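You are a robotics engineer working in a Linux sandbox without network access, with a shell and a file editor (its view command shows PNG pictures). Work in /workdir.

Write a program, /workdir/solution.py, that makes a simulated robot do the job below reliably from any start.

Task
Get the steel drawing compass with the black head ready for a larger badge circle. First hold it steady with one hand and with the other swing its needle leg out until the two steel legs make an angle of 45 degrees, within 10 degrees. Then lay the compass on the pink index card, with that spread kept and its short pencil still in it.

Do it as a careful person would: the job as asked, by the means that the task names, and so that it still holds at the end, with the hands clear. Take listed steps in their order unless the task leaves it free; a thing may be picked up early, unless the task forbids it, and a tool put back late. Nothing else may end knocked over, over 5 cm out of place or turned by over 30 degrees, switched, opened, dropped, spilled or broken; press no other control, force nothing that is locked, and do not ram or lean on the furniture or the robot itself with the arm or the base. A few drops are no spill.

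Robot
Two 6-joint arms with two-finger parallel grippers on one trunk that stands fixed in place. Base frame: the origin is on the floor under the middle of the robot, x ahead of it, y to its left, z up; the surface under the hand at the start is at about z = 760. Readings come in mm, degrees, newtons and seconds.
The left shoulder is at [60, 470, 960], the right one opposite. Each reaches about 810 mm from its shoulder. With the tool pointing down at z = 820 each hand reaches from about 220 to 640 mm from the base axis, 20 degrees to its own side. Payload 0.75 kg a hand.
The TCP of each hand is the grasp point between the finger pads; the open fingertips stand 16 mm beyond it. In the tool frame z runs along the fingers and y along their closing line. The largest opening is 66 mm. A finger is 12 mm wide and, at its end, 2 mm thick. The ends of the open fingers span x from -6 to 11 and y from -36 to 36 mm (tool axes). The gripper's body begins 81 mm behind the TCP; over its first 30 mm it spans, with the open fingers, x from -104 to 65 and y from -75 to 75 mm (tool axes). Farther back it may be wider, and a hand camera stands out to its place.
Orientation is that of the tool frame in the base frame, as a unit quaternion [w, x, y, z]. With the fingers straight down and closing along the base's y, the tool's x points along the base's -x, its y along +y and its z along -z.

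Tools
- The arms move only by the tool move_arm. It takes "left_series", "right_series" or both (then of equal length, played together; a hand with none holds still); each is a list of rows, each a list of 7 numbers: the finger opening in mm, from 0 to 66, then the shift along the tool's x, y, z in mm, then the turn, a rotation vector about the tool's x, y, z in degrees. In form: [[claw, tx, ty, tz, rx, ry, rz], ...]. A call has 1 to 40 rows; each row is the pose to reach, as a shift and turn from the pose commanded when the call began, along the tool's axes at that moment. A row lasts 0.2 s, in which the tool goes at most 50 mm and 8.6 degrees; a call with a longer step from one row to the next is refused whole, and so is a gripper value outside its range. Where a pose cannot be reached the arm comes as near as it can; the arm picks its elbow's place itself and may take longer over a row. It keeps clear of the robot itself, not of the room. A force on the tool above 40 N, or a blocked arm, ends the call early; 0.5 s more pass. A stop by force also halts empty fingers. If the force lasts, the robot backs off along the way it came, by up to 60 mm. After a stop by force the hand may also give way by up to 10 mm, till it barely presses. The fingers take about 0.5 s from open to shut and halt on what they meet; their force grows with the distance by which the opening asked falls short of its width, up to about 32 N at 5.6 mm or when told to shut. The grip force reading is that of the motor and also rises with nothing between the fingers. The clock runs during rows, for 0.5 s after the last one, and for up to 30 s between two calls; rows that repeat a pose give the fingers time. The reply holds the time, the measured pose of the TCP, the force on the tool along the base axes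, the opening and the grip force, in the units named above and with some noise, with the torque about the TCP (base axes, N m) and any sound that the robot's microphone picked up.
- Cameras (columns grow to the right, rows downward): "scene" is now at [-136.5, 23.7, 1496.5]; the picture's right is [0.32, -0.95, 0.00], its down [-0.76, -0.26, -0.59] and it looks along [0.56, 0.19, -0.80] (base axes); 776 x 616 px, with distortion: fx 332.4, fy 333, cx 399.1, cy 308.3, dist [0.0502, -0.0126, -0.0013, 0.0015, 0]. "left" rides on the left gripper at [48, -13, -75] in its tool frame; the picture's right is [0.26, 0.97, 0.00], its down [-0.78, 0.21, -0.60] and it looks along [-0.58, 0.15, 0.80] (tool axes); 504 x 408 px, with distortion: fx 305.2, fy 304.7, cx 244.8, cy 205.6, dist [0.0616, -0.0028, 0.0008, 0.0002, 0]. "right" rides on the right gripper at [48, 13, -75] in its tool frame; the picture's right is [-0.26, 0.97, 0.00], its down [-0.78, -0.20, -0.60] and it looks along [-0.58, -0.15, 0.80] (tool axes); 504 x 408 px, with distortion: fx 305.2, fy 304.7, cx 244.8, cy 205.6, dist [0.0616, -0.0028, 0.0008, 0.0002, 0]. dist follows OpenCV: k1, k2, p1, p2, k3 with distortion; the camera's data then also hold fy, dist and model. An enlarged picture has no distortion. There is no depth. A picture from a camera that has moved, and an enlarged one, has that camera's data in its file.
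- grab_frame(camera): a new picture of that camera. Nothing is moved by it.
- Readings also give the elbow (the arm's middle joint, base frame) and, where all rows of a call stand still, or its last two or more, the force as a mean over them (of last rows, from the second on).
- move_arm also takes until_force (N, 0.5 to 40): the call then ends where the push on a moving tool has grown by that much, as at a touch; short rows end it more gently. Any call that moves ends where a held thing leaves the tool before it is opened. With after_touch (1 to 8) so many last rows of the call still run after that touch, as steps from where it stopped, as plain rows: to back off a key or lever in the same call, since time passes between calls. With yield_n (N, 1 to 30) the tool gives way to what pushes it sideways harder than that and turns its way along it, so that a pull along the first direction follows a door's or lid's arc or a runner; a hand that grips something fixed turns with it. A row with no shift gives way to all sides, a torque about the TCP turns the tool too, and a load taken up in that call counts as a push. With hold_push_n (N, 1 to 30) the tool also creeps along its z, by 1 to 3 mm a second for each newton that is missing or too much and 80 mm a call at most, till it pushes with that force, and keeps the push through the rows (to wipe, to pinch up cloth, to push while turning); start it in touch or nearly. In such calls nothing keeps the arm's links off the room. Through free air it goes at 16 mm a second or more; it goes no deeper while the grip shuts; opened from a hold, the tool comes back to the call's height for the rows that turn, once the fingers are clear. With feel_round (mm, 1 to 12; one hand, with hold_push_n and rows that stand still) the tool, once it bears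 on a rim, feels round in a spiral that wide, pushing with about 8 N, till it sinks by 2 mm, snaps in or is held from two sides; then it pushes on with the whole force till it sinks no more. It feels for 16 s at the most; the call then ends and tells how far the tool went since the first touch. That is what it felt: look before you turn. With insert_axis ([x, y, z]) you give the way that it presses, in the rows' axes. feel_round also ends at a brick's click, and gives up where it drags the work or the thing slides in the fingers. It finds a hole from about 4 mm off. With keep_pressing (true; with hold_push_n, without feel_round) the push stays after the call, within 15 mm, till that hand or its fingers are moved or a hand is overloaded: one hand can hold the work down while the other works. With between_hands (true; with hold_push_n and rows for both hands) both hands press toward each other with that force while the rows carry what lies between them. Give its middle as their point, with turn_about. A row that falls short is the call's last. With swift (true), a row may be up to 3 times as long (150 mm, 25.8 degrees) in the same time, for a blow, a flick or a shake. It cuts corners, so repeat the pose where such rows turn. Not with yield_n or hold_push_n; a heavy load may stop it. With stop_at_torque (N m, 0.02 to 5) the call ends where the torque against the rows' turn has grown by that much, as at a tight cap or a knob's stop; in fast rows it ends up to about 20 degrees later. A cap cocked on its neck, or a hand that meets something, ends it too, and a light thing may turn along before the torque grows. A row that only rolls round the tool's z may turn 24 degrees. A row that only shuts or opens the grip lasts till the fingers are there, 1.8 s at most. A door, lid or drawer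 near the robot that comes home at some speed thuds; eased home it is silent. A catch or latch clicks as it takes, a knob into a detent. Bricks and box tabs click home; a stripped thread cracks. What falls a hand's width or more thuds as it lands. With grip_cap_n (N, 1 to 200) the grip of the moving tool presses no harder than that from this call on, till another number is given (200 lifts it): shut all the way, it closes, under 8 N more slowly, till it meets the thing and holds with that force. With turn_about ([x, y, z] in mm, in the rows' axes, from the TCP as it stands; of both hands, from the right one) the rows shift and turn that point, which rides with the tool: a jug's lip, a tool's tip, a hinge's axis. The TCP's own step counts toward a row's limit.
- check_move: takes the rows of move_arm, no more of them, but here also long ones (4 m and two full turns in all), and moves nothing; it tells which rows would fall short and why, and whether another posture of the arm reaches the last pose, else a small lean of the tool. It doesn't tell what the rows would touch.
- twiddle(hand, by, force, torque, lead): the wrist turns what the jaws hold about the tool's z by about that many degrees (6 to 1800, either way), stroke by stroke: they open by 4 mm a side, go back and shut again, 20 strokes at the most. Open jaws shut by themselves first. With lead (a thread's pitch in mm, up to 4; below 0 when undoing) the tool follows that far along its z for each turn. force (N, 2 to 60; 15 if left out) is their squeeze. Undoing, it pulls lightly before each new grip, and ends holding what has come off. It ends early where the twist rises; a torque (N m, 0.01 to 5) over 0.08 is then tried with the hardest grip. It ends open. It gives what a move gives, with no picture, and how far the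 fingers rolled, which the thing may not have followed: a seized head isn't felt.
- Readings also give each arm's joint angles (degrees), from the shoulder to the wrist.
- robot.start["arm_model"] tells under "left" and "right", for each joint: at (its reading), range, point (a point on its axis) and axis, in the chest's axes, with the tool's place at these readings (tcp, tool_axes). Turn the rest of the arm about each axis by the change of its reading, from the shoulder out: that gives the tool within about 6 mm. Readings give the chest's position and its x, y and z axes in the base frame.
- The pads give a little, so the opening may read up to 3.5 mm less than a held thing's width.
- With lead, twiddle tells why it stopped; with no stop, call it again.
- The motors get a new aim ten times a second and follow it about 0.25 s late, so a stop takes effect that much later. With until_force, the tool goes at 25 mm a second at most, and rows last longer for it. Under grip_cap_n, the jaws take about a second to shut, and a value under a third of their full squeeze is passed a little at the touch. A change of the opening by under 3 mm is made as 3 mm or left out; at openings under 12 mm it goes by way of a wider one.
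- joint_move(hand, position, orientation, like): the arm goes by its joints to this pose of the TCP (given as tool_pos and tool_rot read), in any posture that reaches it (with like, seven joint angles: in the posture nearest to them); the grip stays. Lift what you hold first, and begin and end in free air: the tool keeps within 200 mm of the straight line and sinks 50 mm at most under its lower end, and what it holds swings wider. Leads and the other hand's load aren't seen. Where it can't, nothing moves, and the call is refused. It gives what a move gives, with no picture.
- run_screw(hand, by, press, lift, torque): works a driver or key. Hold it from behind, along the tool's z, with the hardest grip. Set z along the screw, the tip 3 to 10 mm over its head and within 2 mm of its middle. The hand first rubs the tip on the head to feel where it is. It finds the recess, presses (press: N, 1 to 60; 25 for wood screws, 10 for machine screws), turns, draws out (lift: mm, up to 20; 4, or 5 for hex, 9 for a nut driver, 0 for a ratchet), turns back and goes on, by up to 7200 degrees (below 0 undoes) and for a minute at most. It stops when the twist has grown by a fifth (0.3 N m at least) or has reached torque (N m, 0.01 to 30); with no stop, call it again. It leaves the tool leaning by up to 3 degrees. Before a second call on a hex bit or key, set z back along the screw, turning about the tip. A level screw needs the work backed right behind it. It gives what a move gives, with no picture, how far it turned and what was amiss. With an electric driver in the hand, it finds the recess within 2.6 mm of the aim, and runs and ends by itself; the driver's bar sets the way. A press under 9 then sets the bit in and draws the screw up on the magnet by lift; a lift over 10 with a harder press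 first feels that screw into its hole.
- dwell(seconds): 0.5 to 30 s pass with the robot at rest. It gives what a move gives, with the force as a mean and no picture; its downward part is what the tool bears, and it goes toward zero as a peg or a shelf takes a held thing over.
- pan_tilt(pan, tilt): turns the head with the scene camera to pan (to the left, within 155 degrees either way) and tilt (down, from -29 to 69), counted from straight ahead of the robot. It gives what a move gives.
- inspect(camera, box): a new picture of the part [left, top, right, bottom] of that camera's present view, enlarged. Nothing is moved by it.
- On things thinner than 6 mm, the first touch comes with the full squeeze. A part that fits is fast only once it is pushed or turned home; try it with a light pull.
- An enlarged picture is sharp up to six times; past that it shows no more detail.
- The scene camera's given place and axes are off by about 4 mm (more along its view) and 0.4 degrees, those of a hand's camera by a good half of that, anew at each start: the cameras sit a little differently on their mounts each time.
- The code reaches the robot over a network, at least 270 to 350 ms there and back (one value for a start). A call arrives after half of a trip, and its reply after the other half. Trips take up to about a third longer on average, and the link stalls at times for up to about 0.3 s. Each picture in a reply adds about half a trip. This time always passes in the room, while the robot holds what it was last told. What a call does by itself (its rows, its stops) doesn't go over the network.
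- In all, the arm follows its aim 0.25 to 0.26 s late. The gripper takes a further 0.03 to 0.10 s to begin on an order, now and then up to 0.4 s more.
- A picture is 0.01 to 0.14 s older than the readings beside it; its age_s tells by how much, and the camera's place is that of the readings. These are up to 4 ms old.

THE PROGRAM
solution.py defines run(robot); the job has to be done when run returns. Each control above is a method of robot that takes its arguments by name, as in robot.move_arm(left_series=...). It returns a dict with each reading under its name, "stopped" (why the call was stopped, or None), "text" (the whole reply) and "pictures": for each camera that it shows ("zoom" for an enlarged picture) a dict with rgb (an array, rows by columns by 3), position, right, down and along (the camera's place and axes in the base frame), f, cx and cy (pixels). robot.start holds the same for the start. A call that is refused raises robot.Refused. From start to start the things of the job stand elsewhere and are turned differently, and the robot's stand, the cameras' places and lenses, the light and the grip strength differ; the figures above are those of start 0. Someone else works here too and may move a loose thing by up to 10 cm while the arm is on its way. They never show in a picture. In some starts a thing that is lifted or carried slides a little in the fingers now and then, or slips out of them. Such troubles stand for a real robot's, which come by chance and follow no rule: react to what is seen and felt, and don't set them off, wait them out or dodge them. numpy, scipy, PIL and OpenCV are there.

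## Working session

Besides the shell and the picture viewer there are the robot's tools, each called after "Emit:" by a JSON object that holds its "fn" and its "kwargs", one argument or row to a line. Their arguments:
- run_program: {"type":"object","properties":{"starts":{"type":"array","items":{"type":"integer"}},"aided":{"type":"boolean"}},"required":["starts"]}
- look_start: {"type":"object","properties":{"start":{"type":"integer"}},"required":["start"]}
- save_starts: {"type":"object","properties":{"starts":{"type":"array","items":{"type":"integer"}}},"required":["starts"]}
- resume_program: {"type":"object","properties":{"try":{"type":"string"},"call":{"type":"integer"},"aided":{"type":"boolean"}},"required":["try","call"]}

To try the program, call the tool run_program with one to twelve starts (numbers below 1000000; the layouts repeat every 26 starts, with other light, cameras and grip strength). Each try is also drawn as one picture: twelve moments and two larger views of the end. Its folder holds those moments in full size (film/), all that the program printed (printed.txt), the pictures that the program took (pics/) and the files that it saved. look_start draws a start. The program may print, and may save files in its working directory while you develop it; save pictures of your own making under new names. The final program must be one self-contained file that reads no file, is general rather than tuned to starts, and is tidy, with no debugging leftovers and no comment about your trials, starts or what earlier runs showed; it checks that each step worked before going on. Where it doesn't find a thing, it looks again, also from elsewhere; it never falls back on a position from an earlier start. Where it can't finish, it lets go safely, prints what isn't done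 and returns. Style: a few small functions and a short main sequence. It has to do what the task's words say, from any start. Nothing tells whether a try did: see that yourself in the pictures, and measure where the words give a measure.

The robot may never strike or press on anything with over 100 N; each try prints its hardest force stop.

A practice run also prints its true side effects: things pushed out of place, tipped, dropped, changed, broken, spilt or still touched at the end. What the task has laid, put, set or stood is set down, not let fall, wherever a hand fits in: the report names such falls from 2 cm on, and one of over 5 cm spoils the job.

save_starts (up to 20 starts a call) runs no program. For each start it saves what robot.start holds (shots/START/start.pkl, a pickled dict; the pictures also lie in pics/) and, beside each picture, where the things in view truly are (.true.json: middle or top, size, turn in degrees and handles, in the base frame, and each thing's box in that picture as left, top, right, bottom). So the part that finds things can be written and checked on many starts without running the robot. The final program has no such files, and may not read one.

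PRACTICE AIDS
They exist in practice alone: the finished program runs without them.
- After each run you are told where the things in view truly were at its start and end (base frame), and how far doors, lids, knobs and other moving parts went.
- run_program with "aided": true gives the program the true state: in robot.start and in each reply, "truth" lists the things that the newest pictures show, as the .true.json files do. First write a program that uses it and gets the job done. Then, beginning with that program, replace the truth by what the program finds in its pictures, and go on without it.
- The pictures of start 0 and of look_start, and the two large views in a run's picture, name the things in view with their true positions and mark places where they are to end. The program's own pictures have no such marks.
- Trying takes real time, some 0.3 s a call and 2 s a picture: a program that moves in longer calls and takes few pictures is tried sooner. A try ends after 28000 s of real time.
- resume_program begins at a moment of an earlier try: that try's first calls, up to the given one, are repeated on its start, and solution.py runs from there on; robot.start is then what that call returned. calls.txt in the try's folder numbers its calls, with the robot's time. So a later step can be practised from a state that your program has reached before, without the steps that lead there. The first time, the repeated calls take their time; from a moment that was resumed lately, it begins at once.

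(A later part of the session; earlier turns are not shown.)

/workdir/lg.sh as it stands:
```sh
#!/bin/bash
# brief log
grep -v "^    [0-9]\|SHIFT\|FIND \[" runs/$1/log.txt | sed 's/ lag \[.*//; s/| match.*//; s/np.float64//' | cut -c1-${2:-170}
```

Emit:
{"fn": "run_program", "kwargs": {
  "starts": [16,18,19,22,23,24,25]
}}

```text
start 16: the program ran to its end; ended at 122 s after 84 calls; force stops 0; side effects: none; picture: runs/017_start16/film.png
truly, at the start (base frame, mm): drawing compass middle [412.0, 157.0, 765.0], turned -90.0 degrees; compass needle leg middle [419.0, 177.0, 764.0], turned to 23.6 degrees (shut 6.0, open 90.0); index card middle [346.0, -134.0, 761.0], turned 150.0 degrees; compass head middle [380.0, 180.0, 765.0], turned to 11.8 degrees (shut 0.0, open 48.0); drawing sheet middle [588.0, 418.0, 760.0], its own corners [[487.0, 569.0, 760.0], [479.0, 272.0, 760.0], [689.0, 267.0, 760.0], [697.0, 564.0, 760.0]], 100% lying open; short pencil middle [424.0, 144.0, 766.0], turned -15.0 degrees; large paper disc middle [525.0, -185.0, 760.0], its own corners [[497.0, -157.0, 760.0], [497.0, -213.0, 760.0], [553.0, -213.0, 760.0], [554.0, -156.0, 760.0]], 100% lying open; long pencil middle [735.0, 400.0, 764.0], turned -86.0 degrees; medium paper disc middle [520.0, -275.0, 760.0], its own corners [[493.0, -262.0, 760.0], [507.0, -302.0, 760.0], [547.0, -288.0, 760.0], [533.0, -248.0, 760.0]], 100% lying open; paper offcut middle [540.0, 700.0, 760.0], its own corners [[513.0, 729.0, 760.0], [545.0, 661.0, 760.0], [567.0, 671.0, 760.0], [535.0, 739.0, 760.0]], 100% lying open; steel ruler middle [611.0, 34.0, 760.0], turned -90.0 degrees
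truly, at the end (base frame, mm): drawing compass middle [339.0, -136.0, 767.0], turned -128.0 degrees; compass needle leg middle [365.0, -111.0, 766.0], turned to 46.8 degrees (shut 6.0, open 90.0); index card middle [344.0, -136.0, 761.0], turned 151.0 degrees; small paper disc middle [515.0, -347.0, 760.0], its own corners [[496.0, -345.0, 760.0], [513.0, -367.0, 760.0], [535.0, -349.0, 760.0], [517.0, -327.0, 760.0]], 100% lying open; ribbon middle [545.0, -423.0, 761.0], its own corners [[488.0, -410.0, 760.0], [489.0, -431.0, 760.0], [602.0, -434.0, 760.0], [600.0, -413.0, 760.0]], 100% lying open; medium paper disc middle [520.0, -275.0, 760.0], its own corners [[493.0, -262.0, 760.0], [507.0, -302.0, 760.0], [547.0, -288.0, 760.0], [533.0, -248.0, 760.0]], 100% lying open; ribbon middle [550.0, -475.0, 761.0], its own corners [[494.0, -459.0, 760.0], [495.0, -480.0, 760.0], [606.0, -491.0, 760.0], [606.0, -469.0, 760.0]], 100% lying open; compass clamp nut middle [343.0, -172.0, 768.0], turned to 0.0 degrees (shut 0.0, open 180.0); drawing sheet middle [588.0, 418.0, 760.0], its own corners [[487.0, 569.0, 760.0], [479.0, 272.0, 760.0], [689.0, 267.0, 760.0], [697.0, 564.0, 760.0]], 100% lying open; ribbon middle [556.0, -527.0, 761.0], its own corners [[501.0, -507.0, 760.0], [500.0, -528.0, 761.0], [611.0, -545.0, 760.0], [612.0, -525.0, 760.0]], 100% lying open; short pencil middle [340.0, -154.0, 768.0], turned -52.0 degrees; large paper disc middle [525.0, -185.0, 760.0], its own corners [[497.0, -157.0, 760.0], [497.0, -213.0, 760.0], [553.0, -213.0, 760.0], [554.0, -156.0, 760.0]], 100% lying open; safety pin middle [635.0, -320.0, 761.0], turned -55.0 degrees; compass head middle [328.0, -98.0, 768.0], turned to 23.4 degrees (shut 0.0, open 48.0); round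 badge card middle [675.0, -400.0, 761.0], turned -90.0 degrees; round badge card middle [685.0, -485.0, 761.0], turned -90.0 degrees
truly, parts that move: compass needle leg turns from 6 (shut) to 90 (open) degrees: 23.6 at the start, 23.6 to 46.8 on the way, 46.8 at the end; compass head turns from 0 (shut) to 48 (open) degrees: 11.8 at the start, 11.8 to 23.4 on the way, 23.4 at the end; compass clamp nut turns from 0 (shut) to 180 (open) degrees: 0 at the start, 0 to 0 on the way, 0 at the end; glue stick knob turns from 0 (shut) to 180 (open) degrees: -0 at the start, -0 to -0 on the way, -0 at the end
Done: the compass lies on the card, spread to 45 degrees.

start 18: the program ran to its end; ended at 252 s after 179 calls; force stops 0; side effects: none; picture: runs/017_start18/film.png
truly, at the start (base frame, mm): drawing compass middle [462.0, 107.0, 765.0], turned -90.0 degrees; compass needle leg middle [469.0, 127.0, 764.0], turned to 23.6 degrees (shut 6.0, open 90.0); index card middle [330.0, -102.0, 761.0], turned -12.0 degrees; large paper disc middle [575.0, -235.0, 760.0], its own corners [[547.0, -207.0, 760.0], [547.0, -263.0, 760.0], [603.0, -263.0, 760.0], [604.0, -207.0, 760.0]], 100% lying open; compass clamp nut middle [488.0, 81.0, 766.0], turned to 0.0 degrees (shut 0.0, open 180.0); short pencil middle [474.0, 94.0, 766.0], turned -15.0 degrees; drawing sheet middle [638.0, 368.0, 760.0], its own corners [[537.0, 519.0, 760.0], [529.0, 222.0, 760.0], [739.0, 217.0, 760.0], [747.0, 514.0, 760.0]], 100% lying open; compass head middle [430.0, 130.0, 765.0], turned to 11.8 degrees (shut 0.0, open 48.0); right table drawer middle [456.0, -260.0, 665.0], slid to 0.0 (shut 0.0, open 300.0); medium paper disc middle [570.0, -325.0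, 760.0], its own corners [[543.0, -312.0, 760.0], [557.0, -353.0, 760.0], [597.0, -338.0, 760.0], [583.0, -298.0, 760.0]], 100% lying open; steel ruler middle [661.0, -16.0, 760.0], turned -90.0 degrees; left table drawer middle [456.0, 360.0, 665.0], slid to 0.0 (shut 0.0, open 300.0); small paper disc middle [565.0, -397.0, 760.0], its own corners [[545.0, -395.0, 760.0], [563.0, -417.0, 760.0], [585.0, -399.0, 760.0], [567.0, -377.0, 760.0]], 100% lying open; large paper disc middle [695.0, -250.0, 760.0], its own corners [[662.0, -227.0, 760.0], [672.0, -282.0, 760.0], [727.0, -273.0, 760.0], [718.0, -217.0, 760.0]], 100% lying open; paper offcut middle [590.0, 650.0, 760.0], its own corners [[563.0, 679.0, 760.0], [595.0, 611.0, 760.0], [617.0, 621.0, 760.0], [585.0, 689.0, 760.0]], 100% lying open; long pencil middle [785.0, 350.0, 764.0], turned -86.0 degrees
truly, at the end (base frame, mm): drawing compass middle [338.0, -102.0, 767.0], turned 67.0 degrees; compass needle leg middle [319.0, -133.0, 766.0], turned to 46.7 degrees (shut 6.0, open 90.0); index card middle [330.0, -103.0, 761.0], turned -12.0 degrees; small paper disc middle [565.0, -397.0, 760.0], its own corners [[545.0, -395.0, 760.0], [563.0, -417.0, 760.0], [585.0, -399.0, 760.0], [567.0, -377.0, 760.0]], 100% lying open; medium paper disc middle [570.0, -325.0, 760.0], its own corners [[543.0, -312.0, 760.0], [557.0, -353.0, 760.0], [597.0, -338.0, 760.0], [583.0, -298.0, 760.0]], 100% lying open; ribbon middle [595.0, -473.0, 761.0], its own corners [[537.0, -460.0, 760.0], [539.0, -481.0, 760.0], [652.0, -484.0, 760.0], [650.0, -463.0, 760.0]], 100% lying open; left table drawer middle [456.0, 360.0, 665.0], slid to 0.0 (shut 0.0, open 300.0); compass head middle [358.0, -137.0, 768.0], turned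 to 23.3 degrees (shut 0.0, open 48.0); large paper disc middle [575.0, -235.0, 760.0], its own corners [[547.0, -207.0, 760.0], [547.0, -263.0, 760.0], [603.0, -263.0, 760.0], [604.0, -207.0, 760.0]], 100% lying open; drawing sheet middle [638.0, 368.0, 760.0], its own corners [[537.0, 519.0, 760.0], [529.0, 222.0, 760.0], [739.0, 217.0, 760.0], [747.0, 514.0, 760.0]], 100% lying open; ribbon middle [600.0, -525.0, 761.0], its own corners [[544.0, -509.0, 760.0], [545.0, -530.0, 760.0], [656.0, -541.0, 760.0], [656.0, -519.0, 760.0]], 100% lying open; right table drawer middle [456.0, -260.0, 665.0], slid to 0.0 (shut 0.0, open 300.0); short pencil middle [331.0, -85.0, 768.0], turned 143.0 degrees; ribbon middle [606.0, -577.0, 761.0], its own corners [[551.0, -557.0, 760.0], [550.0, -578.0, 761.0], [661.0, -596.0, 760.0], [662.0, -575.0, 760.0]], 100% lying open; safety pin middle [685.0, -370.0, 761.0], turned -55.0 degrees; compass clamp nut middle [323.0, -69.0, 768.0], turned to 0.0 degrees (shut 0.0, open 180.0)
truly, parts that move: compass needle leg turns from 6 (shut) to 90 (open) degrees: 23.6 at the start, 23.6 to 46.7 on the way, 46.7 at the end; compass clamp nut turns from 0 (shut) to 180 (open) degrees: 0 at the start, 0 to 0 on the way, 0 at the end; compass head turns from 0 (shut) to 48 (open) degrees: 11.8 at the start, 11.8 to 23.4 on the way, 23.3 at the end; right table drawer slides from 0 (shut) to 300 (open) mm: 0 at the start, 0 to 0 on the way, 0 at the end; left table drawer slides from 0 (shut) to 300 (open) mm: 0 at the start, 0 to 0 on the way, 0 at the end; glue stick knob turns from 0 (shut) to 180 (open) degrees: -0 at the start, -0 to -0 on the way, -0 at the end
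Done: the compass lies on the card, spread to 45 degrees.

start 19: the program ran to its end; ended at 124 s after 86 calls; force stops 0; side effects: none; picture: runs/017_start19/film.png
truly, at the start (base frame, mm): drawing compass middle [412.0, 57.0, 765.0], turned -90.0 degrees; compass needle leg middle [419.0, 77.0, 764.0], turned to 23.6 degrees (shut 6.0, open 90.0); index card middle [334.0, -149.0, 761.0], turned -39.0 degrees; compass clamp nut middle [438.0, 31.0, 766.0], turned to 0.0 degrees (shut 0.0, open 180.0); short pencil middle [424.0, 44.0, 766.0], turned -15.0 degrees; compass head middle [380.0, 80.0, 765.0], turned to 11.8 degrees (shut 0.0, open 48.0); large paper disc middle [525.0, -285.0, 760.0], its own corners [[497.0, -257.0, 760.0], [497.0, -313.0, 760.0], [553.0, -313.0, 760.0], [554.0, -257.0, 760.0]], 100% lying open; steel ruler middle [611.0, -66.0, 760.0], turned -90.0 degrees; medium paper disc middle [520.0, -375.0, 760.0], its own corners [[493.0, -362.0, 760.0], [507.0, -402.0, 760.0], [547.0, -388.0, 760.0], [533.0, -348.0, 760.0]], 100% lying open; large paper disc middle [645.0, -300.0, 760.0], its own corners [[612.0, -277.0, 760.0], [622.0, -332.0, 760.0], [677.0, -323.0, 760.0], [668.0, -267.0, 760.0]], 100% lying open; drawing sheet middle [588.0, 318.0, 760.0], its own corners [[487.0, 469.0, 760.0], [479.0, 172.0, 760.0], [689.0, 167.0, 760.0], [697.0, 464.0, 760.0]], 100% lying open; glue cap middle [770.0, -130.0, 838.0], turned -90.0 degrees; small paper disc middle [515.0, -447.0, 760.0], its own corners [[495.0, -445.0, 760.0], [513.0, -467.0, 760.0], [535.0, -449.0, 760.0], [517.0, -427.0, 760.0]], 100% lying open; pen cap middle [740.0, -36.0, 765.0], turned 2.0 degrees; glue stick middle [770.0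, -130.0, 803.0], turned -90.0 degrees; sketch pen middle [737.0, 21.0, 765.0], turned 2.0 degrees
truly, at the end (base frame, mm): drawing compass middle [333.0, -146.0, 767.0], turned -137.0 degrees; compass needle leg middle [362.0, -126.0, 765.0], turned to 46.5 degrees (shut 6.0, open 90.0); index card middle [334.0, -148.0, 761.0], turned -40.0 degrees; medium paper disc middle [520.0, -375.0, 760.0], its own corners [[493.0, -362.0, 760.0], [507.0, -402.0, 760.0], [547.0, -388.0, 760.0], [533.0, -348.0, 760.0]], 100% lying open; small paper disc middle [515.0, -447.0, 760.0], its own corners [[495.0, -445.0, 760.0], [513.0, -467.0, 760.0], [535.0, -449.0, 760.0], [517.0, -427.0, 760.0]], 100% lying open; large paper disc middle [525.0, -285.0, 760.0], its own corners [[497.0, -257.0, 760.0], [497.0, -313.0, 760.0], [553.0, -313.0, 760.0], [554.0, -257.0, 760.0]], 100% lying open; compass clamp nut middle [332.0, -183.0, 768.0], turned to 0.0 degrees (shut 0.0, open 180.0); ribbon middle [545.0, -523.0, 761.0], its own corners [[487.0, -510.0, 760.0], [489.0, -531.0, 760.0], [602.0, -534.0, 760.0], [600.0, -513.0, 760.0]], 100% lying open; drawing sheet middle [588.0, 318.0, 760.0], its own corners [[487.0, 469.0, 760.0], [479.0, 172.0, 760.0], [689.0, 167.0, 760.0], [697.0, 464.0, 760.0]], 100% lying open; short pencil middle [331.0, -164.0, 768.0], turned -62.0 degrees; ribbon middle [550.0, -575.0, 761.0], its own corners [[494.0, -559.0, 760.0], [495.0, -580.0, 760.0], [606.0, -591.0, 760.0], [606.0, -569.0, 760.0]], 100% lying open; safety pin middle [635.0, -420.0, 761.0], turned -55.0 degrees; paper offcut middle [540.0, 600.0, 760.0], its own corners [[513.0, 629.0, 760.0], [545.0, 561.0, 760.0], [567.0, 571.0, 760.0], [535.0, 639.0, 760.0]], 100% lying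 open; compass head middle [328.0, -107.0, 768.0], turned to 23.3 degrees (shut 0.0, open 48.0); large paper disc middle [645.0, -300.0, 760.0], its own corners [[612.0, -277.0, 760.0], [622.0, -332.0, 760.0], [677.0, -323.0, 760.0], [668.0, -267.0, 760.0]], 100% lying open; ribbon middle [556.0, -627.0, 761.0], its own corners [[501.0, -607.0, 760.0], [500.0, -628.0, 761.0], [611.0, -646.0, 760.0], [612.0, -625.0, 760.0]], 100% lying open
truly, parts that move: compass needle leg turns from 6 (shut) to 90 (open) degrees: 23.6 at the start, 23.6 to 46.5 on the way, 46.5 at the end; compass clamp nut turns from 0 (shut) to 180 (open) degrees: 0 at the start, 0 to 0 on the way, 0 at the end; compass head turns from 0 (shut) to 48 (open) degrees: 11.8 at the start, 11.8 to 23.3 on the way, 23.3 at the end; glue stick knob turns from 0 (shut) to 180 (open) degrees: -0 at the start, -0 to -0 on the way, -0 at the end
Done: the compass lies on the card, spread to 44 degrees.

start 22: the program ran to its end; ended at 124 s after 84 calls; force stops 0; side effects: none; picture: runs/017_start22/film.png
truly, at the start (base frame, mm): drawing compass middle [412.0, 57.0, 765.0], turned -90.0 degrees; compass needle leg middle [419.0, 77.0, 764.0], turned to 23.6 degrees (shut 6.0, open 90.0); index card middle [327.0, -71.0, 761.0], turned 134.0 degrees; compass head middle [380.0, 80.0, 765.0], turned to 11.8 degrees (shut 0.0, open 48.0); short pencil middle [424.0, 44.0, 766.0], turned -15.0 degrees; compass clamp nut middle [438.0, 31.0, 766.0], turned to 0.0 degrees (shut 0.0, open 180.0); drawing sheet middle [588.0, 318.0, 760.0], its own corners [[487.0, 469.0, 760.0], [479.0, 172.0, 760.0], [689.0, 167.0, 760.0], [697.0, 464.0, 760.0]], 100% lying open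; steel ruler middle [611.0, -66.0, 760.0], turned -90.0 degrees; large paper disc middle [525.0, -285.0, 760.0], its own corners [[497.0, -257.0, 760.0], [497.0, -313.0, 760.0], [553.0, -313.0, 760.0], [554.0, -257.0, 760.0]], 100% lying open
truly, at the end (base frame, mm): drawing compass middle [322.0, -77.0, 767.0], turned -138.0 degrees; compass needle leg middle [352.0, -58.0, 766.0], turned to 45.4 degrees (shut 6.0, open 90.0); index card middle [326.0, -70.0, 761.0], turned 134.0 degrees; medium paper disc middle [520.0, -375.0, 760.0], its own corners [[493.0, -362.0, 760.0], [507.0, -402.0, 760.0], [547.0, -388.0, 760.0], [533.0, -348.0, 760.0]], 100% lying open; small paper disc middle [515.0, -447.0, 760.0], its own corners [[495.0, -445.0, 760.0], [513.0, -467.0, 760.0], [535.0, -449.0, 760.0], [517.0, -427.0, 760.0]], 100% lying open; large paper disc middle [525.0, -285.0, 760.0], its own corners [[497.0, -257.0, 760.0], [497.0, -313.0, 760.0], [553.0, -313.0, 760.0], [554.0, -257.0, 760.0]], 100% lying open; ribbon middle [545.0, -523.0, 761.0], its own corners [[487.0, -510.0, 760.0], [489.0, -531.0, 760.0], [602.0, -534.0, 760.0], [600.0, -513.0, 760.0]], 100% lying open; drawing sheet middle [588.0, 318.0, 760.0], its own corners [[487.0, 469.0, 760.0], [479.0, 172.0, 760.0], [689.0, 167.0, 760.0], [697.0, 464.0, 760.0]], 100% lying open; ribbon middle [550.0, -575.0, 761.0], its own corners [[494.0, -559.0, 760.0], [495.0, -580.0, 760.0], [606.0, -591.0, 760.0], [606.0, -569.0, 760.0]], 100% lying open; safety pin middle [635.0, -420.0, 761.0], turned -55.0 degrees; paper offcut middle [540.0, 600.0, 760.0], its own corners [[513.0, 629.0, 760.0], [545.0, 561.0, 760.0], [567.0, 571.0, 760.0], [535.0, 639.0, 760.0]], 100% lying open; compass clamp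 nut middle [320.0, -113.0, 768.0], turned to 0.0 degrees (shut 0.0, open 180.0); large paper disc middle [645.0, -300.0, 760.0], its own corners [[612.0, -277.0, 760.0], [622.0, -332.0, 760.0], [677.0, -323.0, 760.0], [668.0, -267.0, 760.0]], 100% lying open; short pencil middle [320.0, -95.0, 768.0], turned -63.0 degrees; ribbon middle [556.0, -627.0, 761.0], its own corners [[501.0, -607.0, 760.0], [500.0, -628.0, 761.0], [611.0, -646.0, 760.0], [612.0, -625.0, 760.0]], 100% lying open; round badge card middle [675.0, -500.0, 761.0], turned -90.0 degrees
truly, parts that move: compass needle leg turns from 6 (shut) to 90 (open) degrees: 23.6 at the start, 23.6 to 45.6 on the way, 45.4 at the end; compass head turns from 0 (shut) to 48 (open) degrees: 11.8 at the start, 11.8 to 22.8 on the way, 22.7 at the end; compass clamp nut turns from 0 (shut) to 180 (open) degrees: 0 at the start, 0 to 0 on the way, 0 at the end; glue stick knob turns from 0 (shut) to 180 (open) degrees: -0 at the start, -0 to -0 on the way, -0 at the end
Done: the compass lies on the card, spread to 43 degrees.

start 23: the program ran to its end; ended at 145 s after 93 calls; force stops 0; side effects: none; picture: runs/017_start23/film.png
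truly, at the start (base frame, mm): drawing compass middle [412.0, 107.0, 765.0], turned -90.0 degrees; compass needle leg middle [419.0, 127.0, 764.0], turned to 23.6 degrees (shut 6.0, open 90.0); index card middle [310.0, -64.0, 761.0], turned -70.0 degrees; short pencil middle [424.0, 94.0, 766.0], turned -15.0 degrees; compass head middle [380.0, 130.0, 765.0], turned to 11.8 degrees (shut 0.0, open 48.0); drawing sheet middle [588.0, 368.0, 760.0], its own corners [[487.0, 519.0, 760.0], [479.0, 222.0, 760.0], [689.0, 217.0, 760.0], [697.0, 514.0, 760.0]], 100% lying open; large paper disc middle [525.0, -235.0, 760.0], its own corners [[497.0, -207.0, 760.0], [497.0, -263.0, 760.0], [553.0, -263.0, 760.0], [554.0, -206.0, 760.0]], 100% lying open; steel ruler middle [611.0, -16.0, 760.0], turned -90.0 degrees; medium paper disc middle [520.0, -325.0, 760.0], its own corners [[493.0, -312.0, 760.0], [507.0, -352.0, 760.0], [547.0, -338.0, 760.0], [533.0, -298.0, 760.0]], 100% lying open; long pencil middle [735.0, 350.0, 764.0], turned -86.0 degrees
truly, at the end (base frame, mm): drawing compass middle [304.0, -64.0, 767.0], turned -160.0 degrees; compass needle leg middle [340.0, -56.0, 765.0], turned to 48.0 degrees (shut 6.0, open 90.0); index card middle [310.0, -67.0, 761.0], turned -70.0 degrees; small paper disc middle [515.0, -397.0, 760.0], its own corners [[496.0, -395.0, 760.0], [513.0, -417.0, 760.0], [535.0, -399.0, 760.0], [517.0, -377.0, 760.0]], 100% lying open; medium paper disc middle [520.0, -325.0, 760.0], its own corners [[493.0, -312.0, 760.0], [507.0, -352.0, 760.0], [547.0, -338.0, 760.0], [533.0, -298.0, 760.0]], 100% lying open; ribbon middle [545.0, -473.0, 761.0], its own corners [[488.0, -460.0, 760.0], [489.0, -481.0, 760.0], [602.0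, -484.0, 760.0], [600.0, -463.0, 760.0]], 100% lying open; drawing sheet middle [588.0, 368.0, 760.0], its own corners [[487.0, 519.0, 760.0], [479.0, 222.0, 760.0], [689.0, 217.0, 760.0], [697.0, 514.0, 760.0]], 100% lying open; large paper disc middle [525.0, -235.0, 760.0], its own corners [[497.0, -207.0, 760.0], [497.0, -263.0, 760.0], [553.0, -263.0, 760.0], [554.0, -206.0, 760.0]], 100% lying open; ribbon middle [550.0, -525.0, 761.0], its own corners [[494.0, -509.0, 760.0], [495.0, -530.0, 760.0], [606.0, -541.0, 760.0], [606.0, -519.0, 760.0]], 100% lying open; safety pin middle [635.0, -370.0, 761.0], turned -55.0 degrees; ribbon middle [556.0, -577.0, 761.0], its own corners [[501.0, -557.0, 760.0], [500.0, -578.0, 761.0], [611.0, -595.0, 760.0], [612.0, -575.0, 760.0]], 100% lying open; compass clamp nut middle [289.0, -97.0, 768.0], turned to 0.0 degrees (shut 0.0, open 180.0); large paper disc middle [645.0, -250.0, 760.0], its own corners [[612.0, -227.0, 760.0], [622.0, -282.0, 760.0], [678.0, -273.0, 760.0], [668.0, -217.0, 760.0]], 100% lying open; round badge card middle [675.0, -450.0, 761.0], turned -90.0 degrees; paper offcut middle [540.0, 650.0, 760.0], its own corners [[513.0, 679.0, 760.0], [545.0, 611.0, 760.0], [567.0, 621.0, 760.0], [535.0, 689.0, 760.0]], 100% lying open; short pencil middle [296.0, -80.0, 768.0], turned -85.0 degrees
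truly, parts that move: compass needle leg turns from 6 (shut) to 90 (open) degrees: 23.6 at the start, 23.6 to 48.1 on the way, 48 at the end; compass head turns from 0 (shut) to 48 (open) degrees: 11.8 at the start, 11.8 to 24 on the way, 24 at the end; compass clamp nut turns from 0 (shut) to 180 (open) degrees: 0 at the start, 0 to 0 on the way, 0 at the end; glue stick knob turns from 0 (shut) to 180 (open) degrees: -0 at the start, -0 to -0 on the way, -0 at the end
Done: the compass lies on the card, spread to 45 degrees.

start 24: the program ran to its end; ended at 144 s after 95 calls; force stops 0; side effects: none; picture: runs/017_start24/film.png
truly, at the start (base frame, mm): drawing compass middle [462.0, 7.0, 765.0], turned -90.0 degrees; compass needle leg middle [469.0, 27.0, 764.0], turned to 23.6 degrees (shut 6.0, open 90.0); index card middle [333.0, -48.0, 761.0], turned -108.0 degrees; compass head middle [430.0, 30.0, 765.0], turned to 11.8 degrees (shut 0.0, open 48.0); short pencil middle [474.0, -6.0, 766.0], turned -15.0 degrees; left table drawer middle [456.0, 260.0, 665.0], slid to 0.0 (shut 0.0, open 300.0); large paper disc middle [575.0, -335.0, 760.0], its own corners [[547.0, -307.0, 760.0], [547.0, -363.0, 760.0], [603.0, -363.0, 760.0], [604.0, -306.0, 760.0]], 100% lying open; drawing sheet middle [638.0, 268.0, 760.0], its own corners [[537.0, 419.0, 760.0], [529.0, 122.0, 760.0], [739.0, 117.0, 760.0], [747.0, 414.0, 760.0]], 100% lying open; steel ruler middle [661.0, -116.0, 760.0], turned -90.0 degrees
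truly, at the end (base frame, mm): drawing compass middle [361.0, 5.0, 767.0], turned 153.0 degrees; compass needle leg middle [390.0, -15.0, 766.0], turned to 46.4 degrees (shut 6.0, open 90.0); index card middle [365.0, 0.0, 761.0], turned -108.0 degrees; medium paper disc middle [570.0, -425.0, 760.0], its own corners [[543.0, -412.0, 760.0], [557.0, -452.0, 760.0], [597.0, -438.0, 760.0], [583.0, -398.0, 760.0]], 100% lying open; large paper disc middle [575.0, -335.0, 760.0], its own corners [[547.0, -307.0, 760.0], [547.0, -363.0, 760.0], [603.0, -363.0, 760.0], [604.0, -306.0, 760.0]], 100% lying open; small paper disc middle [565.0, -497.0, 760.0], its own corners [[546.0, -495.0, 760.0], [563.0, -517.0, 760.0], [585.0, -499.0, 760.0], [567.0, -477.0, 760.0]], 100% lying open; right table drawer middle [456.0, -360.0, 665.0], slid to 0.0 (shut 0.0, open 300.0); paper offcut middle [590.0, 550.0, 760.0], its own corners [[563.0, 579.0, 760.0], [595.0, 511.0, 760.0], [617.0, 521.0, 760.0], [585.0, 589.0, 760.0]], 100% lying open; left table drawer middle [456.0, 260.0, 665.0], slid to 0.0 (shut 0.0, open 300.0); drawing sheet middle [638.0, 268.0, 760.0], its own corners [[537.0, 419.0, 760.0], [529.0, 122.0, 760.0], [739.0, 117.0, 760.0], [747.0, 414.0, 760.0]], 100% lying open; ribbon middle [595.0, -573.0, 761.0], its own corners [[538.0, -560.0, 760.0], [539.0, -581.0, 760.0], [652.0, -584.0, 760.0], [650.0, -563.0, 760.0]], 100% lying open; large paper disc middle [695.0, -350.0, 760.0], its own corners [[662.0, -327.0, 760.0], [672.0, -382.0, 760.0], [728.0, -373.0, 760.0], [718.0, -317.0, 760.0]], 100% lying open; safety pin middle [685.0, -470.0, 761.0], turned -55.0 degrees; ribbon middle [600.0, -625.0, 761.0], its own corners [[544.0, -609.0, 760.0], [545.0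, -630.0, 760.0], [656.0, -641.0, 760.0], [656.0, -619.0, 760.0]], 100% lying open; compass head middle [396.0, 23.0, 768.0], turned to 23.2 degrees (shut 0.0, open 48.0); ribbon middle [606.0, -677.0, 761.0], its own corners [[551.0, -657.0, 760.0], [550.0, -678.0, 761.0], [661.0, -695.0, 760.0], [662.0, -675.0, 760.0]], 100% lying open
truly, parts that move: compass needle leg turns from 6 (shut) to 90 (open) degrees: 23.6 at the start, 23.6 to 46.4 on the way, 46.4 at the end; compass head turns from 0 (shut) to 48 (open) degrees: 11.8 at the start, 11.8 to 23.2 on the way, 23.2 at the end; left table drawer slides from 0 (shut) to 300 (open) mm: 0 at the start, 0 to 0 on the way, 0 at the end; right table drawer slides from 0 (shut) to 300 (open) mm: 0 at the start, 0 to 0 on the way, 0 at the end; compass clamp nut turns from 0 (shut) to 180 (open) degrees: 0 at the start, 0 to 0 on the way, 0 at the end
Done: the compass lies on the card, spread to 41 degrees.

start 25: the program ran to its end; ended at 691 s after 453 calls; force stops 0; side effects: none; picture: runs/017_start25/film.png
truly, at the start (base frame, mm): drawing compass middle [412.0, 57.0, 765.0], turned -90.0 degrees; compass needle leg middle [419.0, 77.0, 764.0], turned to 23.6 degrees (shut 6.0, open 90.0); index card middle [366.0, -125.0, 761.0], turned 71.0 degrees; compass clamp nut middle [438.0, 31.0, 766.0], turned to 0.0 degrees (shut 0.0, open 180.0); short pencil middle [424.0, 44.0, 766.0], turned -15.0 degrees; compass head middle [380.0, 80.0, 765.0], turned to 11.8 degrees (shut 0.0, open 48.0); large paper disc middle [525.0, -285.0, 760.0], its own corners [[497.0, -257.0, 760.0], [497.0, -313.0, 760.0], [553.0, -313.0, 760.0], [554.0, -256.0, 760.0]], 100% lying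 open; steel ruler middle [611.0, -66.0, 760.0], turned -90.0 degrees; drawing sheet middle [588.0, 318.0, 760.0], its own corners [[487.0, 469.0, 760.0], [479.0, 172.0, 760.0], [689.0, 167.0, 760.0], [697.0, 464.0, 760.0]], 100% lying open; medium paper disc middle [520.0, -375.0, 760.0], its own corners [[493.0, -362.0, 760.0], [507.0, -402.0, 760.0], [547.0, -388.0, 760.0], [533.0, -348.0, 760.0]], 100% lying open; large paper disc middle [645.0, -300.0, 760.0], its own corners [[612.0, -277.0, 760.0], [622.0, -332.0, 760.0], [678.0, -323.0, 760.0], [668.0, -267.0, 760.0]], 100% lying open
truly, at the end (base frame, mm): drawing compass middle [432.0, 61.0, 765.0], turned -98.0 degrees; compass needle leg middle [442.0, 80.0, 764.0], turned to 23.9 degrees (shut 6.0, open 90.0); index card middle [366.0, -125.0, 761.0], turned 71.0 degrees; medium paper disc middle [520.0, -375.0, 760.0], its own corners [[493.0, -362.0, 760.0], [507.0, -402.0, 760.0], [547.0, -388.0, 760.0], [533.0, -348.0, 760.0]], 100% lying open; small paper disc middle [515.0, -447.0, 760.0], its own corners [[496.0, -445.0, 760.0], [513.0, -467.0, 760.0], [535.0, -449.0, 760.0], [517.0, -427.0, 760.0]], 100% lying open; large paper disc middle [525.0, -285.0, 760.0], its own corners [[497.0, -257.0, 760.0], [497.0, -313.0, 760.0], [553.0, -313.0, 760.0], [554.0, -256.0, 760.0]], 100% lying open; ribbon middle [545.0, -523.0, 761.0], its own corners [[488.0, -510.0, 760.0], [489.0, -531.0, 760.0], [602.0, -534.0, 760.0], [600.0, -513.0, 760.0]], 100% lying open; drawing sheet middle [588.0, 318.0, 760.0], its own corners [[487.0, 469.0, 760.0], [479.0, 172.0, 760.0], [689.0, 167.0, 760.0], [697.0, 464.0, 760.0]], 100% lying open; ribbon middle [550.0, -575.0, 761.0], its own corners [[494.0,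 -559.0, 760.0], [495.0, -580.0, 760.0], [606.0, -591.0, 760.0], [606.0, -569.0, 760.0]], 100% lying open; safety pin middle [635.0, -420.0, 761.0], turned -55.0 degrees; paper offcut middle [540.0, 600.0, 760.0], its own corners [[513.0, 629.0, 760.0], [545.0, 561.0, 760.0], [567.0, 571.0, 760.0], [535.0, 639.0, 760.0]], 100% lying open; large paper disc middle [645.0, -300.0, 760.0], its own corners [[612.0, -277.0, 760.0], [622.0, -332.0, 760.0], [678.0, -323.0, 760.0], [668.0, -267.0, 760.0]], 100% lying open; compass head middle [403.0, 89.0, 765.0], turned to 12.0 degrees (shut 0.0, open 48.0); ribbon middle [556.0, -627.0, 761.0], its own corners [[501.0, -607.0, 760.0], [500.0, -628.0, 761.0], [611.0, -645.0, 760.0], [612.0, -625.0, 760.0]], 100% lying open; round badge card middle [675.0, -500.0, 761.0], turned -90.0 degrees; paper offcut middle [635.0, 585.0, 760.0], its own corners [[647.0, 616.0, 760.0], [603.0, 578.0, 760.0], [623.0, 554.0, 760.0], [667.0, 592.0, 760.0]], 100% lying open
truly, parts that move: compass needle leg turns from 6 (shut) to 90 (open) degrees: 23.6 at the start, 23.6 to 23.9 on the way, 23.9 at the end; compass clamp nut turns from 0 (shut) to 180 (open) degrees: 0 at the start, 0 to 0 on the way, 0 at the end; compass head turns from 0 (shut) to 48 (open) degrees: 11.8 at the start, 11.8 to 12 on the way, 12 at the end; glue stick knob turns from 0 (shut) to 180 (open) degrees: -0 at the start, -0 to -0 on the way, -0 at the end
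Setback: the right hand can't get there
Setback: the right hand can't get there
Setback: the right hand can't get there
Setback: the right hand can't get there
Setback: the right hand can't get there
Setback: the right hand can't get there
Setback: the right hand can't get there
Setback: the right hand can't get there
Not done: the legs stand at 20 degrees
```

```bash
cd /workdir; ./lg.sh 017_start25 190 | head -62; grep -B4 SETBACK runs/017_start25/log.txt | cut -c1-170 | sed -n 1,30p
```

```text
== survey call 0 t 0
== clear_hands call 0 t 0
  CARD 006_scene Card(centre=array([ 369., -126.,  760.]), yaw=(70.0))
  FIT 007_zoom piv [ 336.6 -150.4  765. ] h 53.5 up [-0.  -0.1] s 29.5 | 0.10 0.00 0.22 0.26 0.00 0.21 0.00 0.00 
  FIND NONE guess piv [ 325.6 -154.9  765. ] h 50.0 up [0. 0.] s 45.0
  FIT 008_zoom piv [386.3  78.2 765. ] h -18.6 up [0.5 0.5] s 20.1 | 1.00 1.00 1.00 0.90 0.88 0.71 0.75 1.00 
  LEFT the legs stand at 20 degrees overhang 152.3
== pick_up call 8 t 10.8
  go left [377.   81.4 854.3] yaw -18.6 lean 30.0 err [ 0.1  0.1 -0.9]
  FIT 015_left piv [377.1  64.2 765. ] h -23.0 up [-5.1  3.9] s 19.7 | 1.00 1.00 0.97 0.90 1.00 1.00 1.00 0.94 
  go left [368.1  68.1 804.3] yaw -23.0 lean 30.0 err [-0.4 -1.4 -1.2]
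  FIT 018_left piv [371.4  61.9 765. ] h -23.7 up [-6.3  3.1] s 19.5 | 1.00 0.00 1.00 1.00 1.00 1.00 1.00 1.00 
  go left [362.4  65.8 796.4] yaw -23.7 lean 30.0 err [ 0.9 -0.3  0.7]
  TOUCH left [362.4  65.8 774.4] yaw -23.7 lean 30.0 err [-0.7  0.7  3.7]
  SEAT u 10.8 v 13.0 y 0.3 w 30.3 twist -1.1 pitch -7.3 roll -0.9 s 19.5
  FIT 028_left piv [371.   63.6 765.3] h -25.9 up [-6.2  0.8] s 19.6 | 1.00 0.00 1.00 1.00 0.00 0.43 0.88 0.94 
  SEAT u 9.8 v 12.7 y -0.2 w 15.5 twist 1.6 pitch -6.4 roll 1.2 s 19.6
  go left [361.7  66.5 808.1] yaw -24.8 lean 29.7 err [ 1.7 -1.8  1. ]
== swing_leg call 30 t 46.6
  go left [342.2 -94.  810.4] yaw -38.4 lean 30.0 err [ 0.3  1.6 -2.4]
  FIT 033_left piv [351.  -99.  795.5] h -39.1 up [-4.7  2.8] s 20.0 | 1.00 0.00 1.00 1.00 0.00 0.79 1.00 0.72 
  SEAT u 10.5 v 12.3 y -0.4 w 15.3 twist 1.0 pitch -5.6 roll 0.6 s 20.0
== sweep call 33 t 50.2
  go right [ 414.  -108.6  855.1] yaw 158.9 lean 30.0 err [1.  0.2 0.3]
  FIT 040_right piv [362.3 -88.6 789.7] h -29.3 up [-5.   4.1] s 19.1 | 1.00 1.00 1.00 1.00 1.00 0.43 1.00 0.93 
  go right [ 400.  -240.   855.5] yaw -145.9 lean 30.0 err [0.  2.2 3. ]
!! SETBACK the right hand can't get there
== survey call 41 t 65.0
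== clear_hands call 41 t 65.0
== put_down call 44 t 70.2
  go left [361.7  66.5 808.1] yaw -24.8 lean 29.7 err [-0.2  0.   1.8]
  TOUCH left [361.7  66.5 778.1] yaw -24.8 lean 29.7 err [-0.7  2.1  0. ]
  CARD 064_scene Card(centre=array([ 369., -126.,  760.]), yaw=(70.0))
  FIT 065_zoom piv [ 327.4 -171.6  765. ] h 53.9 up [-0.9  0.3] s 30.5 | 0.19 0.08 0.22 0.26 0.00 0.21 0.10 0.00 
  FIND NONE guess piv [ 323.6 -156.9  765. ] h 50.0 up [0. 0.] s 45.0
  FIT 066_zoom piv [388.2  82.3 765. ] h -20.1 up [0.4 0.2] s 20.1 | 1.00 1.00 1.00 0.95 0.88 0.57 1.00 1.00 
  LEFT the legs stand at 20 degrees overhang 154.7
== pick_up call 66 t 97.5
  go left [379.   85.7 854.3] yaw -20.1 lean 30.0 err [-1.8  1.1 -2.2]
  FIT 070_left piv [378.9  68.3 765.6] h -24.7 up [-4.2  3.5] s 19.9 | 1.00 1.00 0.97 0.90 1.00 1.00 1.00 1.00 
  go left [370.   72.4 804.9] yaw -24.7 lean 30.0 err [-0.7  1.3 -0.4]
  FIT 073_left piv [373.1  65.9 765. ] h -25.1 up [-5.7  3.8] s 19.6 | 1.00 0.00 1.00 1.00 1.00 1.00 1.00 1.00 
  go left [364.2  70.  796.3] yaw -25.1 lean 30.0 err [-0.2 -0.5 -0.3]
  TOUCH left [364.2  70.  774.3] yaw -25.1 lean 30.0 err [1.7 0.8 3.9]
  SEAT u 8.6 v 13.2 y 1.4 w 29.6 twist -0.8 pitch -6.6 roll -1.3 s 19.6
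  FIT 083_left piv [374.1  69.7 765.5] h -27.5 up [-5.1  2.3] s 19.6 | 1.00 0.00 1.00 1.00 0.00 0.14 0.90 1.00 
  SEAT u 8.2 v 12.4 y -0.1 w 16.0 twist 2.4 pitch -5.8 roll -0.2 s 19.6
  go left [362.5  70.9 796.1] yaw -25.1 lean 30.0 err [-1.6  0.4 -0.1]
  TOUCH left [362.5  70.9 774.1] yaw -25.1 lean 30.0 err [0.3 1.8 3.9]
  SEAT u 11.5 v 12.4 y -2.1 w 29.9 twist 2.1 pitch -5.8 roll -0.3 s 19.6
  FIT 095_left piv [373.9  67.9 766.8] h -25.6 up [-4.5  1.5] s 19.9 | 1.00 0.00 1.00 1.00 0.00 0.64 0.75 0.94 
  SEAT u 11.6 v 11.3 y -0.1 w 15.3 twist 0.6 pitch -4.8 roll 0.5 s 19.9
  go left [362.8  72.7 808. ] yaw -25.5 lean 29.8 err [ 0.   1.7 -1. ]
== swing_leg call 96 t 141.3
  go left [341.  -92.7 808.8] yaw -39.4 lean 30.0 err [-2.1  0.2 -1.4]
  FIT 099_left piv [ 348.4 -101.5  796.1] h -39.8 up [-2.6  3.5] s 20.2 | 1.00 0.00 1.00 1.00 0.00 0.71 0.90 0.72 
  SEAT u 11.9 v 11.1 y 0.2 w 15.1 twist 0.6 pitch -4.1 roll -0.9 s 20.2
== sweep call 99 t 144.9
  go right [ 411.4 -112.   853.7] yaw 158.2 lean 30.0 err [ 0.1 -3.4 -1.2]
  FIT 102_right piv [359.8 -90.4 790.6] h -30.3 up [-3.9  5.2] s 18.9 | 1.00 1.00 1.00 1.00 1.00 0.57 0.88 1.00 
  go right [423.6 -90.3 823.1] yaw 167.7 lean 30.0 err [-0.9  0.5 -0.1]
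  FIT 105_right piv [360.  -90.9 789.5] h -28.6 up [-2.4  5.5] s 18.5 | 1.00 1.00 0.97 0.90 0.00 0.50 0.00 0.00 
  FIT 040_right piv [362.3 -88.6 789.7] h -29.3 up [-5.   4.1] s 19.1 | 1.00 1.00 1.00 1.00 1.00 0.43 1.00 0.93 | match d [2.7 0.9 5.8]
  FIND [11.3 10.5 -5.8] guess piv [351.  -99.  795.5] h -39.1 up [-4.7  2.8] s 20.0
    41 65.0 mr [ 400.  -237.8  858.5] q [34 40 74  0 96  0] F [17 12 -2] w 55.1  
  go right [ 400.  -240.   855.5] yaw -145.9 lean 30.0 err [0.  2.2 3. ] lag [-0.1 -0.5  0.7  0.3  0.3  0.2] [ 0.6 -2.8 -0.6 -0.2 -0.8 -0.4]
!! SETBACK the right hand can't get there
--
    103 153.5 mr [422.7 -89.8 823. ] q [38 60 41 23 98 49] F [-23 -18   1] w 55.1  
  go right [423.6 -90.3 823.1] yaw 167.7 lean 30.0 err [-0.9  0.5 -0.1] lag [ 0.1 -0.1  0.2  0.4  0.5  0.6] [-0.3 -1.9 -1.4 -0.  -0.3  0. ]
  FIT 105_right piv [360.  -90.9 789.5] h -28.6 up [-2.4  5.5] s 18.5 | 1.00 1.00 0.97 0.90 0.00 0.50 0.00 0.00 | match d [1.8 0.5 1.2]
  FIND [ 0.2 -0.5 -1.2] guess piv [359.8 -90.4 790.6] h -30.3 up [-3.9  5.2] s 20.2
!! SETBACK the right hand can't get there
--
  FIT 155_right piv [360.6 -87.6 790.7] h -29.5 up [-4.5  4.2] s 19.2 | 1.00 1.00 1.00 1.00 1.00 0.50 0.88 0.93 | match d [2.7 0.8 5.3]
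  FIND [11.3 10.6 -5.3] guess piv [349.3 -98.2 796. ] h -39.4 up [-3.7  3.4] s 20.1
    156 236.2 mr [ 398.6 -240.1  850.5] q [34 40 75  0 96  0] F [17 12 -4] w 55.1  
  go right [ 400.  -240.   856.9] yaw -145.9 lean 30.0 err [-1.4 -0.1 -6.4] lag [ 0.1 -0.2  0.1  0.4  0.5  0.4] [-0.3 -2.6 -1.1 -0.1 -0.2 -0.3]
!! SETBACK the right hand can't get there
--
  FIT 211_right piv [361.9 -88.3 787.9] h -29.1 up [-5.5  3.6] s 19.1 | 1.00 1.00 1.00 1.00 1.00 0.57 1.00 0.82 | match d [3.6 0.3 6.5]
  FIND [11.4 11.1 -6.5] guess piv [350.5 -99.4 794.4] h -38.6 up [-4.9  2.3] s 20.1
    212 320.7 mr [ 400.3 -240.1  847.1] q [34 41 75  0 95  0] F [18 12 -4] w 55.1  
  go right [ 400.  -240.   853.8] yaw -145.9 lean 30.0 err [ 0.3 -0.1 -6.7] lag [0.2 0.1 0.2 0.4 0.5 0.2] [-0.3 -2.6 -1.7 -0.2 -0.2 -0.1]
!! SETBACK the right hand can't get there
--
  FIT 265_right piv [362.4 -90.1 790.4] h -29.0 up [-5.8  4.1] s 19.1 | 1.00 1.00 1.00 1.00 1.00 0.43 1.00 1.00 | match d [2.9 0.7 5.2]
  FIND [11.1 10.7 -5.2] guess piv [ 351.3 -100.8  795.7] h -39.0 up [-5.1  3.2] s 20.2
    266 403.9 mr [ 399.9 -239.5  851.2] q [34 40 75  0 95  0] F [18 11 -4] w 55.1  
  go right [ 400.  -240.   853.5] yaw -145.9 lean 30.0 err [-0.1  0.5 -2.3] lag [ 0.1 -0.2  0.2  0.2  0.3  0.6] [ 0.  -2.7 -1.  -0.1 -0.3 -0.5]
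!! SETBACK the right hand can't get there
--
```

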